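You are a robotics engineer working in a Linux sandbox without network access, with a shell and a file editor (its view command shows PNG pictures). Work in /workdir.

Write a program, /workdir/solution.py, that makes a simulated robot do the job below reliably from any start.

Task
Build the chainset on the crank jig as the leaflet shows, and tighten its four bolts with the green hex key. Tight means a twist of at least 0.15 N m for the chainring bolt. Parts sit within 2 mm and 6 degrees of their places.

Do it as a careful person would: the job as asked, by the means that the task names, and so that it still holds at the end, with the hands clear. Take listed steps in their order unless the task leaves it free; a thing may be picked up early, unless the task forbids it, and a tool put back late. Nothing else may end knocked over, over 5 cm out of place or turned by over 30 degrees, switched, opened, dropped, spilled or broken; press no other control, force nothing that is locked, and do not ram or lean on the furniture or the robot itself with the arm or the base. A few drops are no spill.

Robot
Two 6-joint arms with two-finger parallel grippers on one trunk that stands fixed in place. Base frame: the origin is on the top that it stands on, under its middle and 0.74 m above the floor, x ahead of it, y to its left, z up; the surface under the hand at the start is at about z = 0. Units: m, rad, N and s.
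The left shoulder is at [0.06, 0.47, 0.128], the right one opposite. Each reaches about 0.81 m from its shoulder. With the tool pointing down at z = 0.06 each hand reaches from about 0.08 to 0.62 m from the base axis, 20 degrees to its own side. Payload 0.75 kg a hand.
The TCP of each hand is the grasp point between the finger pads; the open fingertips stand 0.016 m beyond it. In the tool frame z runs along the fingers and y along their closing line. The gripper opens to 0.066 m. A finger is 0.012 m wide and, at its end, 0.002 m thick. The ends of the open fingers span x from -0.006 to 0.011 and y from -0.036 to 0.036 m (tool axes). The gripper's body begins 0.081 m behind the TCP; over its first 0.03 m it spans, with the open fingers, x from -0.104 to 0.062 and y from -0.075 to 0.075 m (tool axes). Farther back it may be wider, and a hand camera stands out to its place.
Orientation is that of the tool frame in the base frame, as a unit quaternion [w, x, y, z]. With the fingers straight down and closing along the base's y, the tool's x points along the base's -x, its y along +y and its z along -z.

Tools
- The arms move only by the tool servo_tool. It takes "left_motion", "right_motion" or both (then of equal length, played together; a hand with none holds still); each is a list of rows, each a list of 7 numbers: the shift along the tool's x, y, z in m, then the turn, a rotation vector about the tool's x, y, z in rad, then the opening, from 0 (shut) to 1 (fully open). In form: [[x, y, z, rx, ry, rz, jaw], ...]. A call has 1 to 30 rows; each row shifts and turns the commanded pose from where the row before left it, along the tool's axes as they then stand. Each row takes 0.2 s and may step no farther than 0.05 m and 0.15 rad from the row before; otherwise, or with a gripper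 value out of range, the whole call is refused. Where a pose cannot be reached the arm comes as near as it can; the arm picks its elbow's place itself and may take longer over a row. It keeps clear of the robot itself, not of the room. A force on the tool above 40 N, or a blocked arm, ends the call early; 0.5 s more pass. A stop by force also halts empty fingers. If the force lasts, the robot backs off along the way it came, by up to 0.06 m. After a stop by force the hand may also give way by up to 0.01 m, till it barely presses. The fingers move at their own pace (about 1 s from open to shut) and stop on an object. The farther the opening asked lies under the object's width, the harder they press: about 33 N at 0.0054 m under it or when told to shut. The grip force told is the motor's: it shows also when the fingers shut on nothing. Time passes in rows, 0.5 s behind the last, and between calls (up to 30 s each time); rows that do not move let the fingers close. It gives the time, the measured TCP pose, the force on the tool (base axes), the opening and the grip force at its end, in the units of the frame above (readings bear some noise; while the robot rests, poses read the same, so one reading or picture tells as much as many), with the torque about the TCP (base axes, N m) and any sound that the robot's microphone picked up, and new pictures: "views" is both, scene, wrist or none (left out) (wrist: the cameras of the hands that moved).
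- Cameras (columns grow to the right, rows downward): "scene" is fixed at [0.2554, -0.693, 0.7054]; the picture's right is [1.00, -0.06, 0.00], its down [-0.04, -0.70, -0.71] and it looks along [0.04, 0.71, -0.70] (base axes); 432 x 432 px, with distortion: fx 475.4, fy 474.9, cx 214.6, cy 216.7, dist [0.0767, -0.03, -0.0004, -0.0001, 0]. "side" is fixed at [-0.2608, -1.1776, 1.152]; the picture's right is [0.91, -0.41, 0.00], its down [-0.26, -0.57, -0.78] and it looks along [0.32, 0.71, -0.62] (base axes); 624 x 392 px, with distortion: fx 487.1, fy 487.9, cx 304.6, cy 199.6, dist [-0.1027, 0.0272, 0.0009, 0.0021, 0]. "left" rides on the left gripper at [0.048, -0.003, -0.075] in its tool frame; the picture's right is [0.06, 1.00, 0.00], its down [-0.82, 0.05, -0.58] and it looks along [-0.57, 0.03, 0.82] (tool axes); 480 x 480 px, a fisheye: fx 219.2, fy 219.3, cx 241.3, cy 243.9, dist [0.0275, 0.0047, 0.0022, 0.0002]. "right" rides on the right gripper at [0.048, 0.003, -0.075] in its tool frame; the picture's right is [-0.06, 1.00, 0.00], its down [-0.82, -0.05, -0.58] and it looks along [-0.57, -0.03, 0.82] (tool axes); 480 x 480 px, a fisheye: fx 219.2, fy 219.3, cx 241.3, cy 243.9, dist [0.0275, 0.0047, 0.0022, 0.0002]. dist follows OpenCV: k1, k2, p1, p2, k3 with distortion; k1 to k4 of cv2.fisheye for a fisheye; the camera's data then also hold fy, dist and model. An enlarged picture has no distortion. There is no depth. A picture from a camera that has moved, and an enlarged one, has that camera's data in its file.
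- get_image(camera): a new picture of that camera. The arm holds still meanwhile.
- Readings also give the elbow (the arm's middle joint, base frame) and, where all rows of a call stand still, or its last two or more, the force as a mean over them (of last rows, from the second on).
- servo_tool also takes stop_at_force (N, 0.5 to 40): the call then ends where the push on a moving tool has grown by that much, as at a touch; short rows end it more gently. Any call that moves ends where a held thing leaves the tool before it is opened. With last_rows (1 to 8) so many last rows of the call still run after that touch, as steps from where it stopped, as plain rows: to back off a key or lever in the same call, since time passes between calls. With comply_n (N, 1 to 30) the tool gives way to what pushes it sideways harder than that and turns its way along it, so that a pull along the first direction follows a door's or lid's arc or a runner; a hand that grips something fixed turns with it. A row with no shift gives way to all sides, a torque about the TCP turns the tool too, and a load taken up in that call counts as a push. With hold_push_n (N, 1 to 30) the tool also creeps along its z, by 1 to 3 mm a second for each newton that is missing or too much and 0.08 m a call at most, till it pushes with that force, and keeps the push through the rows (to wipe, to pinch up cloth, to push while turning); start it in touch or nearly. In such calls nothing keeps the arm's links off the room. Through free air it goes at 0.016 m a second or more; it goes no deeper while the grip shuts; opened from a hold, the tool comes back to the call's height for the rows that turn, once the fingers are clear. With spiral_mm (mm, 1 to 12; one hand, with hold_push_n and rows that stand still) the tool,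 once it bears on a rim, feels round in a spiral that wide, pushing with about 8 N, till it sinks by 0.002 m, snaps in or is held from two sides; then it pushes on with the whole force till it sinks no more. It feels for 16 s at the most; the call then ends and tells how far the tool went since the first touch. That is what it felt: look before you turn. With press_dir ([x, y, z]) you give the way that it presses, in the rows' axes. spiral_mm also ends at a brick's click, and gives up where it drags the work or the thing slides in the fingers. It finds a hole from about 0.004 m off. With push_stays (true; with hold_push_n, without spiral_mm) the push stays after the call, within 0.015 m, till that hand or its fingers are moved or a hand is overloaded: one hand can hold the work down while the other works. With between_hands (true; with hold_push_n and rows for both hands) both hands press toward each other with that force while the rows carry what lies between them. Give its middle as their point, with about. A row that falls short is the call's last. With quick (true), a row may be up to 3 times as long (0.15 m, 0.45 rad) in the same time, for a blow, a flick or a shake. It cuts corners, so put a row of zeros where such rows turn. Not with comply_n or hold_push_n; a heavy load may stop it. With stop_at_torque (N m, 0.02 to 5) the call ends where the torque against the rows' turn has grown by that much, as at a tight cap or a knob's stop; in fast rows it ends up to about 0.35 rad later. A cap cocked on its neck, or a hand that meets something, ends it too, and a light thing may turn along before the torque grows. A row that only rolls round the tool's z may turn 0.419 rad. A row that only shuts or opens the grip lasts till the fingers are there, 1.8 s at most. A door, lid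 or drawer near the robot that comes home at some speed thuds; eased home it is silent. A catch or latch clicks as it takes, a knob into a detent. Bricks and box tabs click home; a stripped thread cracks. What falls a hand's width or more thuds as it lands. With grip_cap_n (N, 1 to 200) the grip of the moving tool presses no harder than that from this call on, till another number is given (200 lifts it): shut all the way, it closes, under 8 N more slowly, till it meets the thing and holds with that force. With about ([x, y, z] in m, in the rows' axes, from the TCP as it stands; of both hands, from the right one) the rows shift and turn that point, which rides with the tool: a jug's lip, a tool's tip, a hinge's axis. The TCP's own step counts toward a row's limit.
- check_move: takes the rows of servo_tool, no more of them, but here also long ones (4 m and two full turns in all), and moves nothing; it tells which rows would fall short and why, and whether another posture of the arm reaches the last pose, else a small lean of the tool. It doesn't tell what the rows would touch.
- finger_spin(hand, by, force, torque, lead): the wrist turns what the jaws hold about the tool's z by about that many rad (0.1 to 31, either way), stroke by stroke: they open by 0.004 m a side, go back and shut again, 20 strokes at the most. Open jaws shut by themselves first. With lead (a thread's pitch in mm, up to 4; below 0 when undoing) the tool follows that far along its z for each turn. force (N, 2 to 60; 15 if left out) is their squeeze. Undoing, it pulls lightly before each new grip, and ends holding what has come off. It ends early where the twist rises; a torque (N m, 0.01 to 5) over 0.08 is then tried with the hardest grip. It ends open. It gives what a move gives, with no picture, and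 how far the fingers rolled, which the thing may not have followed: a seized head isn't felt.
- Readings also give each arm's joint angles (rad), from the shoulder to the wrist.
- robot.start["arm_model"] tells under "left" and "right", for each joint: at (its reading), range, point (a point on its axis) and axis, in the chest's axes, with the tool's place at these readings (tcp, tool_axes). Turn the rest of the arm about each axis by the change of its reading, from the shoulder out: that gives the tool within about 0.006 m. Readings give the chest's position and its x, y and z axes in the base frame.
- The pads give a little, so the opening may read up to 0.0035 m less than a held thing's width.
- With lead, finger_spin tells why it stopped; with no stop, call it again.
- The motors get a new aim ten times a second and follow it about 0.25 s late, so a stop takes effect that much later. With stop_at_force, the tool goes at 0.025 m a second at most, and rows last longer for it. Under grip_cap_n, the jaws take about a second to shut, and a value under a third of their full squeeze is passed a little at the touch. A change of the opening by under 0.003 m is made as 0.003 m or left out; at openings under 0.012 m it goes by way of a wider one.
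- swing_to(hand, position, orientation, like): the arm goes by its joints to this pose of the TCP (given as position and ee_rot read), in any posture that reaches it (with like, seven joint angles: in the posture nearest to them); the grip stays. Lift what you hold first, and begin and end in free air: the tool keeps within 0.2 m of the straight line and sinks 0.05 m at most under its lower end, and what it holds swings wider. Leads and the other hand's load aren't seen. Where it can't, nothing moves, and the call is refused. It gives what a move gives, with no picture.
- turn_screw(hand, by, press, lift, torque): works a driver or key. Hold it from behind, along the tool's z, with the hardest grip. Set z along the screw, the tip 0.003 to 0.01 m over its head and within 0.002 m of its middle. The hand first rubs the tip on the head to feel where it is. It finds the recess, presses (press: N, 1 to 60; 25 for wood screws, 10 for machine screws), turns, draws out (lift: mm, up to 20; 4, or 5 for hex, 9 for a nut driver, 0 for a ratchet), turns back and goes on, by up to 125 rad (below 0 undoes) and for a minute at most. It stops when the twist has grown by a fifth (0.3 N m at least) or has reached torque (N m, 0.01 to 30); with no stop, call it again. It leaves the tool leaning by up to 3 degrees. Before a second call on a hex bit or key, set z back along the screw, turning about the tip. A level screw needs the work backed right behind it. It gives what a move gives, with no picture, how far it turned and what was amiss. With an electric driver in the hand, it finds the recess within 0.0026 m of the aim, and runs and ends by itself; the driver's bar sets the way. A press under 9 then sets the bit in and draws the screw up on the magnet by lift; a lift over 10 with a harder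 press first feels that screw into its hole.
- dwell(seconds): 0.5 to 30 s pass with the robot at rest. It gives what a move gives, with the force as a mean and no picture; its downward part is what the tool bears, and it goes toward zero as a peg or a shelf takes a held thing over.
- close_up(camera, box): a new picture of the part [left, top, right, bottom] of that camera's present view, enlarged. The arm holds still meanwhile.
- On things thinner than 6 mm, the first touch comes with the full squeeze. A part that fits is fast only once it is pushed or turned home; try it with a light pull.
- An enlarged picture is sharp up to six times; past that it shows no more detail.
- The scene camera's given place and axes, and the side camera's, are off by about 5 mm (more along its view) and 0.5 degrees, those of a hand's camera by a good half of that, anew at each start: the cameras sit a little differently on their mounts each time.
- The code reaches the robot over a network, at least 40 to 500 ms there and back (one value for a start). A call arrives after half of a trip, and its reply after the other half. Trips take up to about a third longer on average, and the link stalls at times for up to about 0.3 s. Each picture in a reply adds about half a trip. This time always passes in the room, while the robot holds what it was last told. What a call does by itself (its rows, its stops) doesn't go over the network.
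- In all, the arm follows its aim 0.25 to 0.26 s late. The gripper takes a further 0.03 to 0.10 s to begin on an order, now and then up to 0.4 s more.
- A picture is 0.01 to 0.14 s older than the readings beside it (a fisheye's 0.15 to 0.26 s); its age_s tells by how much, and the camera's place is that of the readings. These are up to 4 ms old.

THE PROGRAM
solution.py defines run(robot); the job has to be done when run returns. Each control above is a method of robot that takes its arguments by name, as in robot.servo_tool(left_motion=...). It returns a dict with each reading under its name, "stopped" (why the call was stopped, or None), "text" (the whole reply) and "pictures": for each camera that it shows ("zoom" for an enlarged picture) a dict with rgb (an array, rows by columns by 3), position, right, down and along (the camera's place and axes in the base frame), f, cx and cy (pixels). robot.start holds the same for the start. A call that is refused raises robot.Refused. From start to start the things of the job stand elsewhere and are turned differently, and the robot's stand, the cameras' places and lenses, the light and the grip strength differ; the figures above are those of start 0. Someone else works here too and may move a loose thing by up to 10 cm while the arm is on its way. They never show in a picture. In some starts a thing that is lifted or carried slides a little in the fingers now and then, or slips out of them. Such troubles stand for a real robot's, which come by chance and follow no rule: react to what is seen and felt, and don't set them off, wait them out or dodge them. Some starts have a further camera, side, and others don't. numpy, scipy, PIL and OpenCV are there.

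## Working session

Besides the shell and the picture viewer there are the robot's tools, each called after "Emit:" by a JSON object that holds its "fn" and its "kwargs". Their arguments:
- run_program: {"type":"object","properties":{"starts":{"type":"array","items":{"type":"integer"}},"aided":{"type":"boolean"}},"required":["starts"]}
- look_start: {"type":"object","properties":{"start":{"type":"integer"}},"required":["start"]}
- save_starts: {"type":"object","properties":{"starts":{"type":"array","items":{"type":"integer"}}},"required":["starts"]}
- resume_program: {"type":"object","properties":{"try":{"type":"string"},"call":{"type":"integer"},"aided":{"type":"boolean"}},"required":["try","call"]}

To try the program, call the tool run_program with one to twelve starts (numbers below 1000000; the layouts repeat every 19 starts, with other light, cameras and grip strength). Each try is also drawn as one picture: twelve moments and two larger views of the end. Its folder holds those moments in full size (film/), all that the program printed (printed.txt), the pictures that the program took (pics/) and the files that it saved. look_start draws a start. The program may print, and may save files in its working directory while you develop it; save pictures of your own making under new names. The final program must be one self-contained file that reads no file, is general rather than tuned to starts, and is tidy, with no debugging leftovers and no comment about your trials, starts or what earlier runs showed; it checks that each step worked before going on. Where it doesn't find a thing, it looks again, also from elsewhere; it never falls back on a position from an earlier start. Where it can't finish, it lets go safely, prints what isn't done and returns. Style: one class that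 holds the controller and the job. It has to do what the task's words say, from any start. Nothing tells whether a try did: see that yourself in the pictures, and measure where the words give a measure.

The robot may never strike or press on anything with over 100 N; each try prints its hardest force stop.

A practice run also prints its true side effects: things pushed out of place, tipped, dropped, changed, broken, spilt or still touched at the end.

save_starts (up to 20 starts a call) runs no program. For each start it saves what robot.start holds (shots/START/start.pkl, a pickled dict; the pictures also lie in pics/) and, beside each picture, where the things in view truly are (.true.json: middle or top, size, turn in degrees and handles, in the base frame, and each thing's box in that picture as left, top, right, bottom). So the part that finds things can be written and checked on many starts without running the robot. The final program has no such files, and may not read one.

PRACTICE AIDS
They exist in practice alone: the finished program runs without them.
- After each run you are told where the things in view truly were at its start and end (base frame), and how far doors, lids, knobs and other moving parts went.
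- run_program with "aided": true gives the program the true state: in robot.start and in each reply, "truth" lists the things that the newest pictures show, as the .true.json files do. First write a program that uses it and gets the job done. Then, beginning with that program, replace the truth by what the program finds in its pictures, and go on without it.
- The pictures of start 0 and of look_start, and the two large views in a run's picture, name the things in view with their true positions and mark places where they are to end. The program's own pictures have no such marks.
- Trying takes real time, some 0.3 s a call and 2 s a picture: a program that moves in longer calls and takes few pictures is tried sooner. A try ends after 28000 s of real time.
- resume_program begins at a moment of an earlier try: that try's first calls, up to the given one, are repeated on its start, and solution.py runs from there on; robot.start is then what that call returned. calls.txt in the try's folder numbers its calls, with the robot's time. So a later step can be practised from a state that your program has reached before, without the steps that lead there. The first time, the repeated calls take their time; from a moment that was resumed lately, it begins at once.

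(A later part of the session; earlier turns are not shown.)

```bash
cd /workdir; cat src/c_vision.py; cat tools/rep.py; cat tools/tr.sh
```

```text
# ---------------------------------------------------------------- pictures

def view_of(picture):
    """A picture with its lens, the place that it is read to have, and its colour gradients."""
    pose = np.eye(4)
    axes = np.stack([picture[k] for k in ('right', 'down', 'along')], 1)
    pose[:3, :3] = Rotation.from_matrix(axes).as_matrix()
    pose[:3, 3] = np.array(picture['position']) * 1000
    rgb = np.asarray(picture['rgb'])
    smooth = cv2.GaussianBlur(rgb.astype(np.float32), (0, 0), 1.0)
    light = cv2.blur(cv2.dilate(smooth, np.ones((7, 7))), (3, 3)) + np.float32(0.2 * np.percentile(smooth, 75) + 6)
    slopes = [cv2.Scharr(smooth, cv2.CV_32F, *order, scale=1 / 32) / light for order in ((1, 0), (0, 1))]
    grain = np.percentile(np.sqrt((slopes[0] ** 2 + slopes[1] ** 2).mean(2)), 35)
    return Record(rgb=rgb, read=pose, slopes=slopes, faint=0.006 + 2.0 * grain,
                  size=np.array(rgb.shape[1::-1]), centre=np.array([picture['cx'], picture['cy']]),
                  f=np.array([picture['f'], picture.get('fy', picture['f'])]),
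                  lens=picture.get('model'), dist=picture.get('dist'))


def project(view, points):
    """Pixels of points given in the camera's frame."""
    if view.lens == 'fisheye':
        off = norm(points[..., :2]) + 1e-9
        angle = np.arctan2(off, points[..., 2])
        bent = angle * np.polyval([*view.dist[3::-1], 1], angle ** 2)
        return view.centre + view.f * points[..., :2] * (bent / off)[..., None]
    flat = points[..., :2] / np.maximum(points[..., 2:], 1e-3)
    if view.lens == 'radial':
        r2 = np.minimum(np.sum(flat ** 2, -1, keepdims=True), 1.0)
        flat = flat * (1 + view.dist[0] * r2 + view.dist[1] * r2 ** 2)
    return view.centre + view.f * flat


def in_picture(view, points, margin=3):
    pixels = project(view, points)
    ahead = points[..., 2] > (0.45 if view.lens == 'fisheye' else 0.1) * norm(points)
    return ahead & np.all((pixels > margin) & (pixels < view.size - 1 - margin), -1)


def lookup(image, pixels):
    maps = np.asarray(pixels, np.float32)
    return cv2.remap(image, maps[..., 0], maps[..., 1], cv2.INTER_LINEAR, borderMode=cv2.BORDER_CONSTANT)


def piece(name, pose):
    """A named part at a pose; a number at the name's end tells parts of one kind apart."""
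    return Record(name=name, shape=SHAPES[kind_of(name)], pose=pose)


def outline(name, pose):
    return apply(pose, SHAPES[kind_of(name)].samples[::4, :3])


def shifted(pieces, motion):
    return [Record(name=p.name, shape=p.shape, pose=motion @ p.pose) for p in pieces]


def hidden_by(pieces, points, margin=0.0):
    """Which points the pieces hide; all in the camera's frame."""
    hidden = np.zeros(len(points), bool)
    for p in pieces:
        back = inv(p.pose)
        hidden[~hidden] = blocked(p.shape, back[:3, 3], apply(back, (points - margin * unit(points))[~hidden]))
    return hidden


def seen_edges(view, pieces, screens):
    """Point, tangent, weight and piece's number of the edge samples in sight; all in the camera's frame."""
    rows = [np.zeros((0, 8))]
    for k, p in enumerate(pieces):
        samples = edge_samples(p.shape, inv(p.pose)[:3, 3], view.f[0])
        samples = samples[in_picture(view, apply(p.pose, samples[:, :3]))]
        samples = samples[~hidden_by([p], apply(p.pose, samples[:, 6:9]))]
        others = [other for other in pieces + screens if other is not p]
        samples = samples[~hidden_by(others, apply(p.pose, samples[:, 6:9]), 1.2)]
        rows.append(np.c_[apply(p.pose, samples[:, :3]), samples[:, 3:6] @ p.pose[:3, :3].T, samples[:, 9],
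                          np.full(len(samples), k)])
    return np.vstack(rows)


def edge_pixels(view, edges, motion, x):
    """Pixels and normals of edge samples moved by `motion(x)`, and the pixels' derivatives by x."""
    pixels = project(view, apply(motion(x), edges[:, :3]))
    tangents = unit(project(view, apply(motion(x), edges[:, :3] + 0.01 * edges[:, 3:6])) - pixels)
    slopes = [(project(view, apply(motion(x + 1e-3 * step), edges[:, :3])) - pixels) / 1e-3 for step in np.eye(6)]
    return pixels, np.c_[tangents[:, 1], -tangents[:, 0]], np.stack(slopes, -1), edges[:, 6]


def edge_peaks(view, pixels, normals, reach):
    """Offsets along each normal at which the picture has an edge, and how clear each is (0 to 1)."""
    steps = np.arange(-reach - 1, reach + 2)
    tangents = np.c_[-normals[:, 1], normals[:, 0]]
    line = pixels[:, None] + steps[None, :, None] * normals[:, None]
    gx, gy = (sum(lookup(slope, line + side * tangents[:, None]) for side in (-1.2, 0, 1.2)) / 3
              for slope in view.slopes)
    across, along = (np.sqrt(((gx * v[:, :1, None] + gy * v[:, 1:, None]) ** 2).mean(2)) for v in (normals, tangents))
    before, here, after = across[:, :-2], across[:, 1:-1], across[:, 2:]
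    offsets = steps[1:-1] + np.clip(0.5 * (after - before) / np.maximum(2 * here - before - after, 1e-9), -0.5, 0.5)
    clear = here ** 2 / (here ** 2 + view.faint ** 2 + 6 * along[:, 1:-1] ** 2)
    return offsets, np.where((here >= before) & (here > after), clear ** 2, 0)


def rough_fits(view, pixels, normals, slopes, weights, count):
    """Best few values of the unknowns (unit normal priors) by a coarse-to-fine search."""
    pick = np.linspace(0, len(pixels) - 1, min(len(pixels), 260)).astype(int)
    pixels, normals, slopes, weights = pixels[pick], normals[pick], slopes[pick], weights[pick]
    _, spread, modes = np.linalg.svd(slopes.reshape(-1, slopes.shape[2]) / np.sqrt(len(pick)), full_matrices=False)
    moves = slopes @ modes.T
    gx, gy = view.slopes
    xx, yy, xy = (gx * gx).mean(2), (gy * gy).mean(2), (gx * gy).mean(2)
    field = np.dstack([xx - yy, 2 * xy]) / (xx + yy + 4 * view.faint ** 2)[..., None]
    doubled = np.c_[normals[:, 0] ** 2 - normals[:, 1] ** 2, 2 * normals[:, 0] * normals[:, 1]]
    doubled *= (weights / weights.sum())[:, None]
    step = 2.0
    while np.prod(2 * np.floor(3 * spread / step) + 1) > 6000:
        step *= 1.25
    spans = [np.arange(-n, n + 1) * step / s for s, n in zip(spread + 1e-9, np.floor(3 * spread / step))]
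    tries = np.array(list(itertools.product(*spans)))
    while True:
        tries = tries[norm(tries) < 4.5]
        blurred = cv2.GaussianBlur(field.astype(np.float32), (0, 0), 0.5 * step)
        spots = pixels + np.einsum('nij,tj->tni', moves, tries, optimize=True)
        scores = np.einsum('tni,ni->t', lookup(blurred, spots), doubled)
        order = np.argsort(-scores * np.exp(-0.012 * np.sum(tries ** 2, 1)))[:400]
        best = []
        for k in order:
            if len(best) < 14 and all(norm((tries[k] - b) * spread) > 1.2 * step for b in best):
                best.append(tries[k])
        if step <= 2.0:
            return [b @ modes for b in best[:count]]
        step = max(step / 1.8, 2.0)
        spans = [[-step / s, 0, step / s] if 3 * s > step and k < 5 else [0] for k, s in enumerate(spread)]
        tries = (np.array(best)[:, None] + np.array(list(itertools.product(*spans)))).reshape(-1, len(spread))


def polish(view, pixels, normals, slopes, weights, x, widths):
    """Draws edge samples, linearised at `x`, to the picture's edges."""
    rows = np.einsum('ni,nij->nj', normals, slopes)
    offsets, clear = edge_peaks(view, pixels, normals, int(2.5 * widths[0]) + 2)
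    share = weights / (1 + weights.sum() / 120)
    guess = x
    for width in widths:
        near = clear * np.exp(-0.5 * ((offsets - (rows @ (guess - x))[:, None]) / width) ** 2)
        total = near.sum(1)
        aim = (near * offsets).sum(1) / (total + 1e-12)
        trust = share * total / (total + 0.15) / (0.35 * width + 0.25) ** 2
        information = rows.T @ (rows * trust[:, None]) + np.eye(len(x))
        guess = np.linalg.solve(information, rows.T @ (trust * (aim + rows @ x)))
    near = clear * np.exp(-0.5 * ((offsets - (rows @ (guess - x))[:, None]) / 1.2) ** 2)
    return guess, information, near.max(1)


def match(view, pieces, screens, pivot, prior):
    """Moves the pieces, as one body, till their edges lie on the picture's.

    Poses are in the camera's frame; `prior` is the covariance of the shift and turn in the pivot's frame.
    The result holds that step, its covariance, the motion, and the share of the edges that were met.
    """
    root = np.linalg.cholesky(prior)

    def motion(x):
        return pivot @ nudge(root @ x) @ inv(pivot)

    x = np.zeros(6)
    for stage, widths in enumerate(((3, 2.5, 2, 1.6, 1.3), (2, 1.6, 1.3, 1, 1), (1.2, 1, 0.8, 0.8, 0.8))):
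        edges = seen_edges(view, shifted(pieces, motion(x)), screens)
        if len(edges) < 12:
            return Record(step=np.zeros(6), cov=prior, motion=np.eye(4), score=0.0, count=0, strain=0.0, scores={})
        back = inv(motion(x))
        edges[:, :3], edges[:, 3:6] = apply(back, edges[:, :3]), edges[:, 3:6] @ back[:3, :3].T
        starts = [x] if stage else rough_fits(view, *edge_pixels(view, edges, motion, x), 6) + [x]
        trials = [polish(view, *edge_pixels(view, edges, motion, start), start, widths) for start in starts]
        x, information, hits = max(trials, key=lambda t: (t[2] @ edges[:, 6]) * np.exp(-0.004 * t[0] @ t[0]))
    owned = {p.name: edges[:, 7] == k for k, p in enumerate(pieces)}
    return Record(step=root @ x, cov=root @ np.linalg.inv(information) @ root.T, motion=motion(x), count=len(edges),
                  score=np.average(hits, weights=edges[:, 6]), strain=norm(x),
                  scores={name: hits[own].mean() for name, own in owned.items() if own.sum() > 10})


def evidence(found, prior):
    """What a match tells apart from its prior: a step, and a cautious covariance."""
    firmness = np.linalg.inv(found.cov) - 0.97 * np.linalg.inv(prior)
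    return np.linalg.solve(firmness, np.linalg.solve(found.cov, found.step)), 4 * np.linalg.inv(firmness)


def edge_field(view, pixels, shown):
    """Across which way (as a doubled angle) the colours change, in a picture that is laid out on a grid."""
    spacing = np.median(norm(np.array(np.gradient(pixels, axis=(0, 1)))).min(0)[shown])
    tones = np.log(lookup(cv2.GaussianBlur(view.rgb.astype(np.float32), (0, 0), max(0.8, 0.45 * spacing)), pixels) + 12)
    tones = 3 * tones - 2 * tones.mean(2, keepdims=True)
    east, north = (cv2.Scharr(tones, cv2.CV_32F, *order, scale=1 / 32) for order in ((1, 0), (0, 1)))
    clear = cv2.erode(shown.astype(np.float32), np.ones((5, 5))) / ((east ** 2 + north ** 2).mean(2) + 0.015 ** 2)
    return [cv2.GaussianBlur(part.mean(2) * clear, (0, 0), 0.6) for part in (east ** 2 - north ** 2, 2 * east * north)]


def edge_pattern(pieces, sight, focal, cell):
    """The edge field that pieces about the origin would leave on the plane z = 0 when seen from `sight`."""
    rows = []
    for p in pieces:
        eye, streaks = apply(inv(p.pose), sight), p.shape.streaks
        streaks = streaks[unit(streaks * (1, 1, 0)) @ unit(eye) > 0.4]
        samples = edge_samples(p.shape, eye, focal)
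        samples = samples[~blocked(p.shape, eye, samples[:, 6:9])]
        rows += [np.c_[apply(p.pose, streaks), np.tile([*p.pose[:3, 2], 0.4], (len(streaks), 1))],
                 np.c_[apply(p.pose, samples[:, :3]), samples[:, 3:6] @ p.pose[:3, :3].T, np.ones(len(samples))]]
    rows = np.vstack(rows)
    spots, tangents = ((v - v[:, 2:] * sight / sight[2])[:, :2] for v in (rows[:, :3], rows[:, 3:6]))
    spots = np.rint(spots / cell).astype(int)
    half = np.abs(spots).max()
    pattern = np.zeros((2 * half + 1, 2 * half + 1, 2), np.float32)
    pattern[spots[:, 1] + half, spots[:, 0] + half] = -polar(rows[:, 6], 2 * bearing(tangents.T))
    return pattern / norm(pattern).sum()


def level_grid(middle, span, cell):
    ticks = np.arange(-span, span + cell, cell)
    return np.dstack([*np.meshgrid(ticks, ticks), np.zeros((len(ticks),) * 2)]) + middle


def sweep(view, camera, pieces, screens, grid, poses, count):
    """Likely places of a group of pieces that has one of the poses, shifted to anywhere on a level grid.

    `camera` and the screens are in the grid's frame. Gives the best few (score, pose).
    """
    seen = apply(inv(camera), grid)
    middle, cell, coarse = grid.mean((0, 1)), grid[0, 1, 0] - grid[0, 0, 0], seen[::2, ::2]
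    covered = hidden_by(shifted(screens, inv(camera)), coarse.reshape(-1, 3)).reshape(coarse.shape[:2])
    shown = in_picture(view, seen) & (cv2.resize(covered.astype(np.uint8), seen.shape[:2]) == 0)
    if not shown.any():
        return []
    field, peaks = edge_field(view, project(view, seen), shown), []
    for pose in poses:
        pattern = edge_pattern(shifted(pieces, at(z=-middle[2]) @ pose), camera[:3, 3] - middle, view.f[0], cell)
        scores = sum(cv2.filter2D(field[k], -1, pattern[..., k], borderType=cv2.BORDER_CONSTANT) for k in (0, 1))
        tops = np.argwhere((scores == cv2.dilate(scores, np.ones((7, 7)))) & (scores > 0.5 * scores.max()))
        tops = sorted(tops, key=lambda top: -scores[top[0], top[1]])[:count]
        peaks += [(scores[row, col], at(*grid[row, col, :2]) @ pose) for row, col in tops]
    best = []
    for score, pose in sorted(peaks, key=lambda peak: -peak[0]):
        if len(best) < count and all(apart(pose, other, 12) > 8 * cell for _, other in best):
            best.append((score, pose))
    return best


def specks(view, seen, heights, shown):
    """Small things that stand out from the surface that they lie on, as (row, column), the clearest first.

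    `seen` is a level grid of points on the bench's surfaces (in the camera's frame), of which `shown` are in sight.
    """
    colours = np.log(lookup(cv2.GaussianBlur(view.rgb.astype(np.float32), (0, 0), 1), project(view, seen)) + 12)
    east, north = (cv2.Scharr(colours.mean(2), cv2.CV_32F, *order, scale=1 / 32) for order in ((1, 0), (0, 1)))
    slopes = np.dstack([east ** 2 + north ** 2, east ** 2 - north ** 2, 2 * east * north])
    scores = np.zeros(heights.shape, np.float32)
    for level in np.unique(heights[shown]):
        own = cv2.erode((shown & (heights == level)).astype(np.float32), np.ones((3, 3)), iterations=2)
        if own.sum() < 150:
            continue

        def around(values, weights, width):
            blurred = cv2.GaussianBlur(np.dstack([values, np.ones_like(own)]) * weights[..., None], (0, 0), width)
            return blurred[..., :-1] / (blurred[..., -1:] + 1e-5)

        odd, grain = np.zeros_like(own), around(slopes, own, 2)
        rough = np.maximum(grain[..., 0] - norm(grain[..., 1:]), 0) / 0.04 ** 2
        for _ in range(2):
            change = colours - around(colours, own * (1.02 - odd) ** 2, 7)
            light = change.mean(2)
            odd = (norm(change - light[..., None]) / 0.06) ** 2 + np.where(light > 0, light / 0.15, light / 0.6) ** 2
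            odd = own * (odd + rough) / (1 + odd + rough)
        scores += own * (odd - around(odd, own, 14)[..., 0])
    scores = cv2.GaussianBlur(scores, (0, 0), 2.5)
    tops = np.argwhere((scores == cv2.dilate(scores, np.ones((15, 15)))) & (scores > 0.14))
    return sorted(tops, key=lambda top: -scores[top[0], top[1]])


# replays controller states stored beside the pictures of a run
exec(open('/workdir/tools/sim.py').read())
from mont import mont
def load(run): return [l for f in sorted(glob.glob(f'/workdir/runs/{run}/log*.pkl')) for l in pickle.load(open(f,'rb'))]
def pic_view(l): return view_of({**l['pic'],'rgb':np.ascontiguousarray(cv2.imdecode(l['pic']['rgb'],1)[...,::-1])})
def state(l):
    c=ChainsetBuilder.__new__(ChainsetBuilder); vars(c).update(pickle.loads(l['state'])[1]); c.sightings=[]; return c,c.arms[l['kw']['camera']]
def bolts_of(s):
    T=truth(s%19); b=[t for t in T if t['name']=='chainset board'][0]; B=inv(at(b['centre'][0]*1e3,b['centre'][1]*1e3,0,b['yaw']*DEG))
    return [(apply(B,np.array(t['centre'])*1e3),t['yaw']-b['yaw'],t['tilt']) for t in T if 'bolt' in t['name']]
def overlay(view,pieces,screens=[],scale=2,color=(0,255,0),im=None):
    s=seen_edges(view,pieces,screens)
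    if im is None: im=cv2.resize(view.rgb,None,fx=scale,fy=scale,interpolation=cv2.INTER_CUBIC)
    for u in (project(view,s[:,:3])+.5)*scale-.5: cv2.circle(im,tuple(np.rint(u*16).astype(int)),int(10*scale//2+4),color,-1,cv2.LINE_AA,4)
    return im
def sheet(ims,c,name='ov'):
    ims=list(ims)
    while len(ims)%c: ims.append(np.zeros_like(ims[0]))
    cv2.imwrite(f'/workdir/pics/{name}.png',np.vstack([np.hstack(ims[i:i+c]) for i in range(0,len(ims),c)])[...,::-1])
def label(im,t,s=.45):
    im=np.ascontiguousarray(im); cv2.putText(im,t,(3,14),0,s,(0,0,0),3,cv2.LINE_AA); cv2.putText(im,t,(3,14),0,s,(255,255,0),1,cv2.LINE_AA); return im
def true_of(l,word):
    T=l['r'].get('truth') or []; b=[t for t in T if t['name']=='chainset board']
    if b: true_of.B=inv(at(b[0]['centre'][0]*1e3,b[0]['centre'][1]*1e3,0,b[0]['yaw']*DEG)); true_of.y=b[0]['yaw']
    return [(apply(true_of.B,np.array(t['centre'])*1e3),(t['yaw']-true_of.y+180)%360-180,t.get('tilt')) for t in T if word in t['name']]
#!/bin/sh
# tr.sh RUN from to [exclude-regex]: trace between call numbers
awk -v a=$2 -v b=$3 '{n=substr($1,2)+0; if (n>=a && n<=b) print}' /workdir/runs/$1/trace.txt | grep -v "take_bearings\|~match [0-9]* measure \|${4:-@@@@}" | sed 's/  */ /g; s/(cpu [0-9.]*)//; s/ -> None//; s/ [0-9]*s\]/]/' | cut -c1-170
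```

```bash
cd /workdir; cat src/b_parts.py; ls runs | tail -30; df -h /workdir | tail -1
```

```text
# ---------------------------------------------------------------- the kit

POST_ANGLES = np.array([45, 135, 225, 315]) * DEG
POSTS = polar(38.0, POST_ANGLES)
CRANK_LENGTH, POST_TOP, SPIDER_TOP = 165.0, 33.0, 16.0
BOARD_TOP, BORE = 12.0, 5.3
BOLT_HEAD, BOLT_SHANK, BOLT_RADIUS = 8.0, 10.0, 6.5
KEY_LENGTH, KEY_HANDLE = 103.0, 19.0
RIMS = {'guard': (61.8, 81.0), 'big': (59.0, 74.7), 'small': (45.5, 58.6)}
LARGE, ROUND = ('crank', *RIMS), ('spacer', 'bolt')
RIM_SPOTS = {'guard': (-20, 0, 20), 'big': (-20, 0, 20), 'small': (-90 / 7, 0, 90 / 7)}

# Places on the board: x runs along it from the guard's end, y toward the leaflet.
JIG_HUB = at(-35, -75, 38)
STANDS = {'crank': at(-75, 100, 20), 'guard': at(-265, 70, 24), 'big': at(225, 75, 24), 'small': at(-225, -96, 24)}
PEGS = [at(195 + 36 * k, -62, 20) for k in range(4)]
KEY_STAND = at(345, -10, 12)
KEY_BLOCK_TOP = 46.8
RACK = np.array([249, -125, 24])
# Heights over the crank's foot; a bolt stands at its own before it is turned, and at BOLT_HOME when it is down.
STACK = {'guard': 16.0, 'big': 23.0, 'spacer': 26.0, 'small': 31.0, 'bolt': 31.0}
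BOLT_HOME, PITCH = 24.2, 1.25


def board_shape():
    rack = [oblong(181.3, 316.7, -136.7, -113.3)] + [circle(4.1, (195 + 36 * k, -125), True) for k in range(4)]
    solids = [prism([oblong(-369.4, 369.4, -159.4, 159.4)], 0, BOARD_TOP, pitch=5, fillet=1.0),
              prism(rack, BOARD_TOP, 23.8),
              prism([oblong(-15.9, 15.9, -15.9, 15.9) + KEY_STAND[:2, 3]], BOARD_TOP, KEY_BLOCK_TOP),
              prism([oblong(-74.85, 154.85, -119.85, -30.15)], BOARD_TOP, 25.5, 'top foot', 3, fillet=0.7)]
    for name, offset, half in (('small', 24.35, 51), ('guard', 34.05, 71), ('big', 31.4, 65.7)):
        solids += [prism([oblong(-half, half, y - 2.8, y + 2.8) + STANDS[name][:2, 3]], BOARD_TOP, 23.6, pitch=3,
                         weight=0.5) for y in (-offset, offset)]
    solids += [prism([oblong(x - 4.5, x + 4.5, -24.8, 24.8) + STANDS['crank'][:2, 3]], BOARD_TOP, 19.8, pitch=3,
                     weight=0.5) for x in (40.1, 135.1)]
    for peg in PEGS:
        solids += [prism([circle(7.18, peg[:2, 3])], BOARD_TOP, 20, weight=0.5),
                   prism([circle(3.62, peg[:2, 3])], 20, 22.7, 'top side', weight=0.3)]
    for x, shoulder in ((0, 14.7), (CRANK_LENGTH, 11.75)):
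        centre = JIG_HUB[:2, 3] + (x, 0)
        solids += [prism([circle(shoulder, centre)], 25.5, 37.9), prism([circle(6.85, centre)], 37.9, 49.6, pitch=1),
                   prism([circle(4.83, centre)], 49.6, 52, 'top', 1)]
    return shape(solids)


def crank_shape():
    pedal = (CRANK_LENGTH, 0)
    solids = [prism([circle(16.6), circle(7.13, hole=True)], 0, 21.1),
              prism([circle(16.6), circle(8.13, hole=True)], 21.1, 21.8, 'top', 1),
              prism([circle(13.3, pedal), circle(7.13, pedal, True)], 0, 12.9),
              prism([mirrored([(12, 12.26), (155, 7.64)])], 1, 11, 'top foot', 3, weight=0.6),
              prism([mirrored([(12, 10.9), (155, 6.3)])], 11, 12, 'top', 3, weight=0.6)]
    for angle, post in zip(POST_ANGLES, POSTS):
        solids += [prism([turned(mirrored([(10, 10.3), (42.6, 8.05), (45.8, 4.9)]), angle)], 8.1, 15.3, 'top foot',
                         weight=0.4),
                   prism([turned(mirrored([(10, 9.4), (42.6, 7.15), (44.9, 4.9)]), angle)], 15.3, SPIDER_TOP, 'top',
                         weight=0.4),
                   prism([circle(4.98, post)], SPIDER_TOP, POST_TOP - 0.5, 'foot side', 1),
                   prism([circle(4.4, post), circle(3.4, post, True)], POST_TOP - 0.5, POST_TOP, 'top', 0.5)]
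    return shape(solids)


def ring_shape(rim, inner, boss=0.0):
    solids = [prism([rim, circle(inner, hole=True, corners=120)], 0, 3, 'top foot', 2)]
    lug = mirrored([(29.5, 4.9), (33.1, 9.5), (inner + 2, 9.5)])
    for angle, post in zip(POST_ANGLES, POSTS):
        solids.append(prism([turned(lug, angle), circle(BORE, post, True)], 0, 3, 'top foot', 0.8))
        if boss:
            solids.append(prism([circle(7.85, post), circle(BORE, post, True)], 3, 3 + boss, 'top', 0.8))
    return shape(solids)


def bolt_shape():
    top = BOLT_SHANK + BOLT_HEAD
    return shape([prism([circle(2.75)], 0, 1.3, 'foot', 0.5, weight=0.7),
                  prism([circle(3.9)], 1.3, BOLT_SHANK, 'foot side', 0.5, fillet=0.6, weight=0.3),
                  prism([circle(BOLT_RADIUS)], BOLT_SHANK, top - 4, 'foot side', 0.5),
                  prism([circle(BOLT_RADIUS), circle(4.5, hole=True)], top - 4, top, 'top side', 0.5, fillet=0.65),
                  prism([circle(5.2), circle(3.65, hole=True)], top - 4, top, 'top', 0.5)],
                 streaks=[(*spot, z) for spot in circle(BOLT_RADIUS, corners=120) for z in np.arange(11, 17.5, 0.8)])


def toothed(count, root, tip):
    along = np.array([0, 0.17, 0.27, 0.43, 0.57, 0.73, 0.83])
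    rise = np.array([0, 0.13, 0.37, 1, 1, 0.37, 0.13])
    angles = (np.arange(count)[:, None] + along).ravel() * 2 * np.pi / count
    return polar(np.tile(root + rise * (tip - root), count), angles)


SHAPES = {
    'board': board_shape(),
    'crank': crank_shape(),
    'guard': ring_shape(circle(80.96, corners=120), 61.7, boss=4),
    'big': ring_shape(toothed(36, 68.88, 75.05), 58.95),
    'small': ring_shape(toothed(28, 52.8, 58.85), 45.5),
    'spacer': shape([prism([circle(8.25), circle(BORE, hole=True)], 0.3, 4.5, 'foot side', 0.7, weight=0.4),
                     prism([circle(8.15), circle(5.8, hole=True)], 4.5, 5, 'top', 0.7)]),
    'bolt': bolt_shape(),
    'key': shape([prism([circle(3.44, corners=6)], 0, 6, 'foot side', 0.25, fillet=0.2),
                  prism([circle(3.44, corners=6)], 6, KEY_LENGTH - KEY_HANDLE, 'side'),
                  prism([rounded(-7.82, 7.82, -34.8, 34.8, 4.5)], KEY_LENGTH - KEY_HANDLE, KEY_LENGTH, fillet=4.5)]),
    'mast': shape([prism([circle(60)], 0, 75, ''), prism([circle(38)], 75, 600, '')]),
    'foot': shape([prism([circle(radius)], 0, top, '') for radius, top in ((105, 25), (75, 80), (55, 170))]),
}
MIDDLES = {'crank': (50, 0, 6), **dict.fromkeys(RIMS, (0, 0, 1.5)), 'spacer': (0, 0, 2.5), 'bolt': (0, 0, 11),
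           'key': (0, 0, 60)}
# How each part can rest on a level surface, and the yaws (in degrees) that tell its looks apart.
RESTS = {'crank': [(at(-50), range(0, 360, 4))],
         **dict.fromkeys(RIMS, [(at(), range(0, 90, 5))]),
         'spacer': [(frame((0, 0, 8.25 * np.sin(tilt * DEG)), EY * tilt * DEG), range(0, 360, 15 if tilt else 360))
                    for tilt in (0, 30, 60, 90)],
         'bolt': [(frame((-11, 0, BOLT_RADIUS), EY * np.pi / 2), range(0, 360, 10)),
                  (frame((-10.4, 0, 2.8), EY * 71 * DEG), range(0, 360, 10)), (frame(18 * EZ, EX * np.pi), [0])],
         'key': [(frame((-60, 0, 3.2), EY * 87 * DEG), range(0, 360, 4))]}


def kind_of(name):
    return name.rstrip('0123456789')


def seats_of(kind, post=None):
    """The poses, alike by the part's symmetry, in which it belongs, each with a cost."""
    if kind not in STACK:
        return [(JIG_HUB if kind == 'crank' else KEY_STAND, 0)]
    if post is None:
        return [(JIG_HUB @ at(z=STACK[kind], yaw=k * np.pi / 2), 0.3 * bool(k)) for k in range(4)]
    return [(JIG_HUB @ at(*POSTS[post], STACK[kind], yaw * DEG), 0) for yaw in range(0, 360, 10)]


def holds(kind, pose):
    """Where a part at this pose can be pinched: point, closing direction, width, depths of the tips, and cost."""
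    if kind in ROUND:
        upright = abs(pose[2, 2]) > 0.93
        ways = [polar(1, a * DEG) for a in range(0, 180, 15)] if upright else [np.cross(EZ, pose[:3, 2])]
        if kind == 'spacer':
            return [(apply(pose, MIDDLES[kind]), way, 16.5, (3.3, 2.3), 0) for way in ways]
        if upright:
            return [(apply(pose, (0, 0, BOLT_SHANK + 4)), way, 13, (5, 3.5), 0) for way in ways]
        across = [(apply(pose, (0, 0, BOLT_SHANK + up)), apply(at(yaw=skew * DEG), ways[0]), 13, (5, 3.5), cost)
                  for up, skew, cost in ((4, 0, 0), (0.5, 0, 1.2), (4, 24, 2.5), (4, -24, 2.5))]
        return across + [(apply(pose, (0, 0, 9)) + aside * unit(ways[0]), pose[:3, 2], 18, (4, 2), 1.5 + abs(aside) / 4)
                         for aside in (0, 2.5, -2.5)]
    if kind == 'crank':
        found = [((x, 0, 6), EY, 22.5, (8, 5.5), abs(x - 56) / 30) for x in (56, 70, 85)]
    else:
        inner, outer = RIMS[kind]
        found = [((*polar((inner + outer) / 2, a * DEG), 1.5), (*polar(1, a * DEG), 0), outer - inner, (4, 2), 0.6)
                 for a in np.ravel(np.arange(0, 360, 90)[:, None] + RIM_SPOTS[kind])]
        if kind != 'small':
            found += [((*polar(45, a), 1.5), (*polar(1, a + np.pi / 2), 0), 19, (4, 2), 0) for a in POST_ANGLES]
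    return [(apply(pose, point), pose[:3, :3] @ closing, *rest) for point, closing, *rest in found]


def grip_of(kind, pose, tool):
    """A part's pose in the tool's frame once the fingers have squared it up.

    A round part is taken as turned with its x axis away from the wrist.
    """
    grip = inv(tool) @ pose
    if kind == 'spacer' and grip[2, 2] > 0:
        grip = grip @ frame(5 * EZ, EX * np.pi)
    if kind == 'bolt' and abs(grip[1, 2]) < 0.7:
        head = apply(grip, (0, 0, BOLT_SHANK + 4))
        grip = frame(head, np.cross(grip[:3, 2], unit(grip[:3, 2] * (1, 0, 1)))) @ frame(-head) @ grip
    if kind in ROUND:
        grip = grip @ at(yaw=bearing(inv(grip)[:2, :3] @ (0.1, 0, 1)))
    return grip


027_start4
028_start14
029_start10
029_start14
029_start15
029_start18
029_start19
029_start22
029_start25
029_start27
029_start28
029_start3
029_start33
029_start4
030_start10
030_start14
030_start3
030_start4
031_start10
031_start14
031_start22
031_start39
031_start4
031_start40
031_start43
031_start45
031_start49
031_start50
031_start51
031_start55
/dev/vda        252G  9.1G   73G  12% /
```

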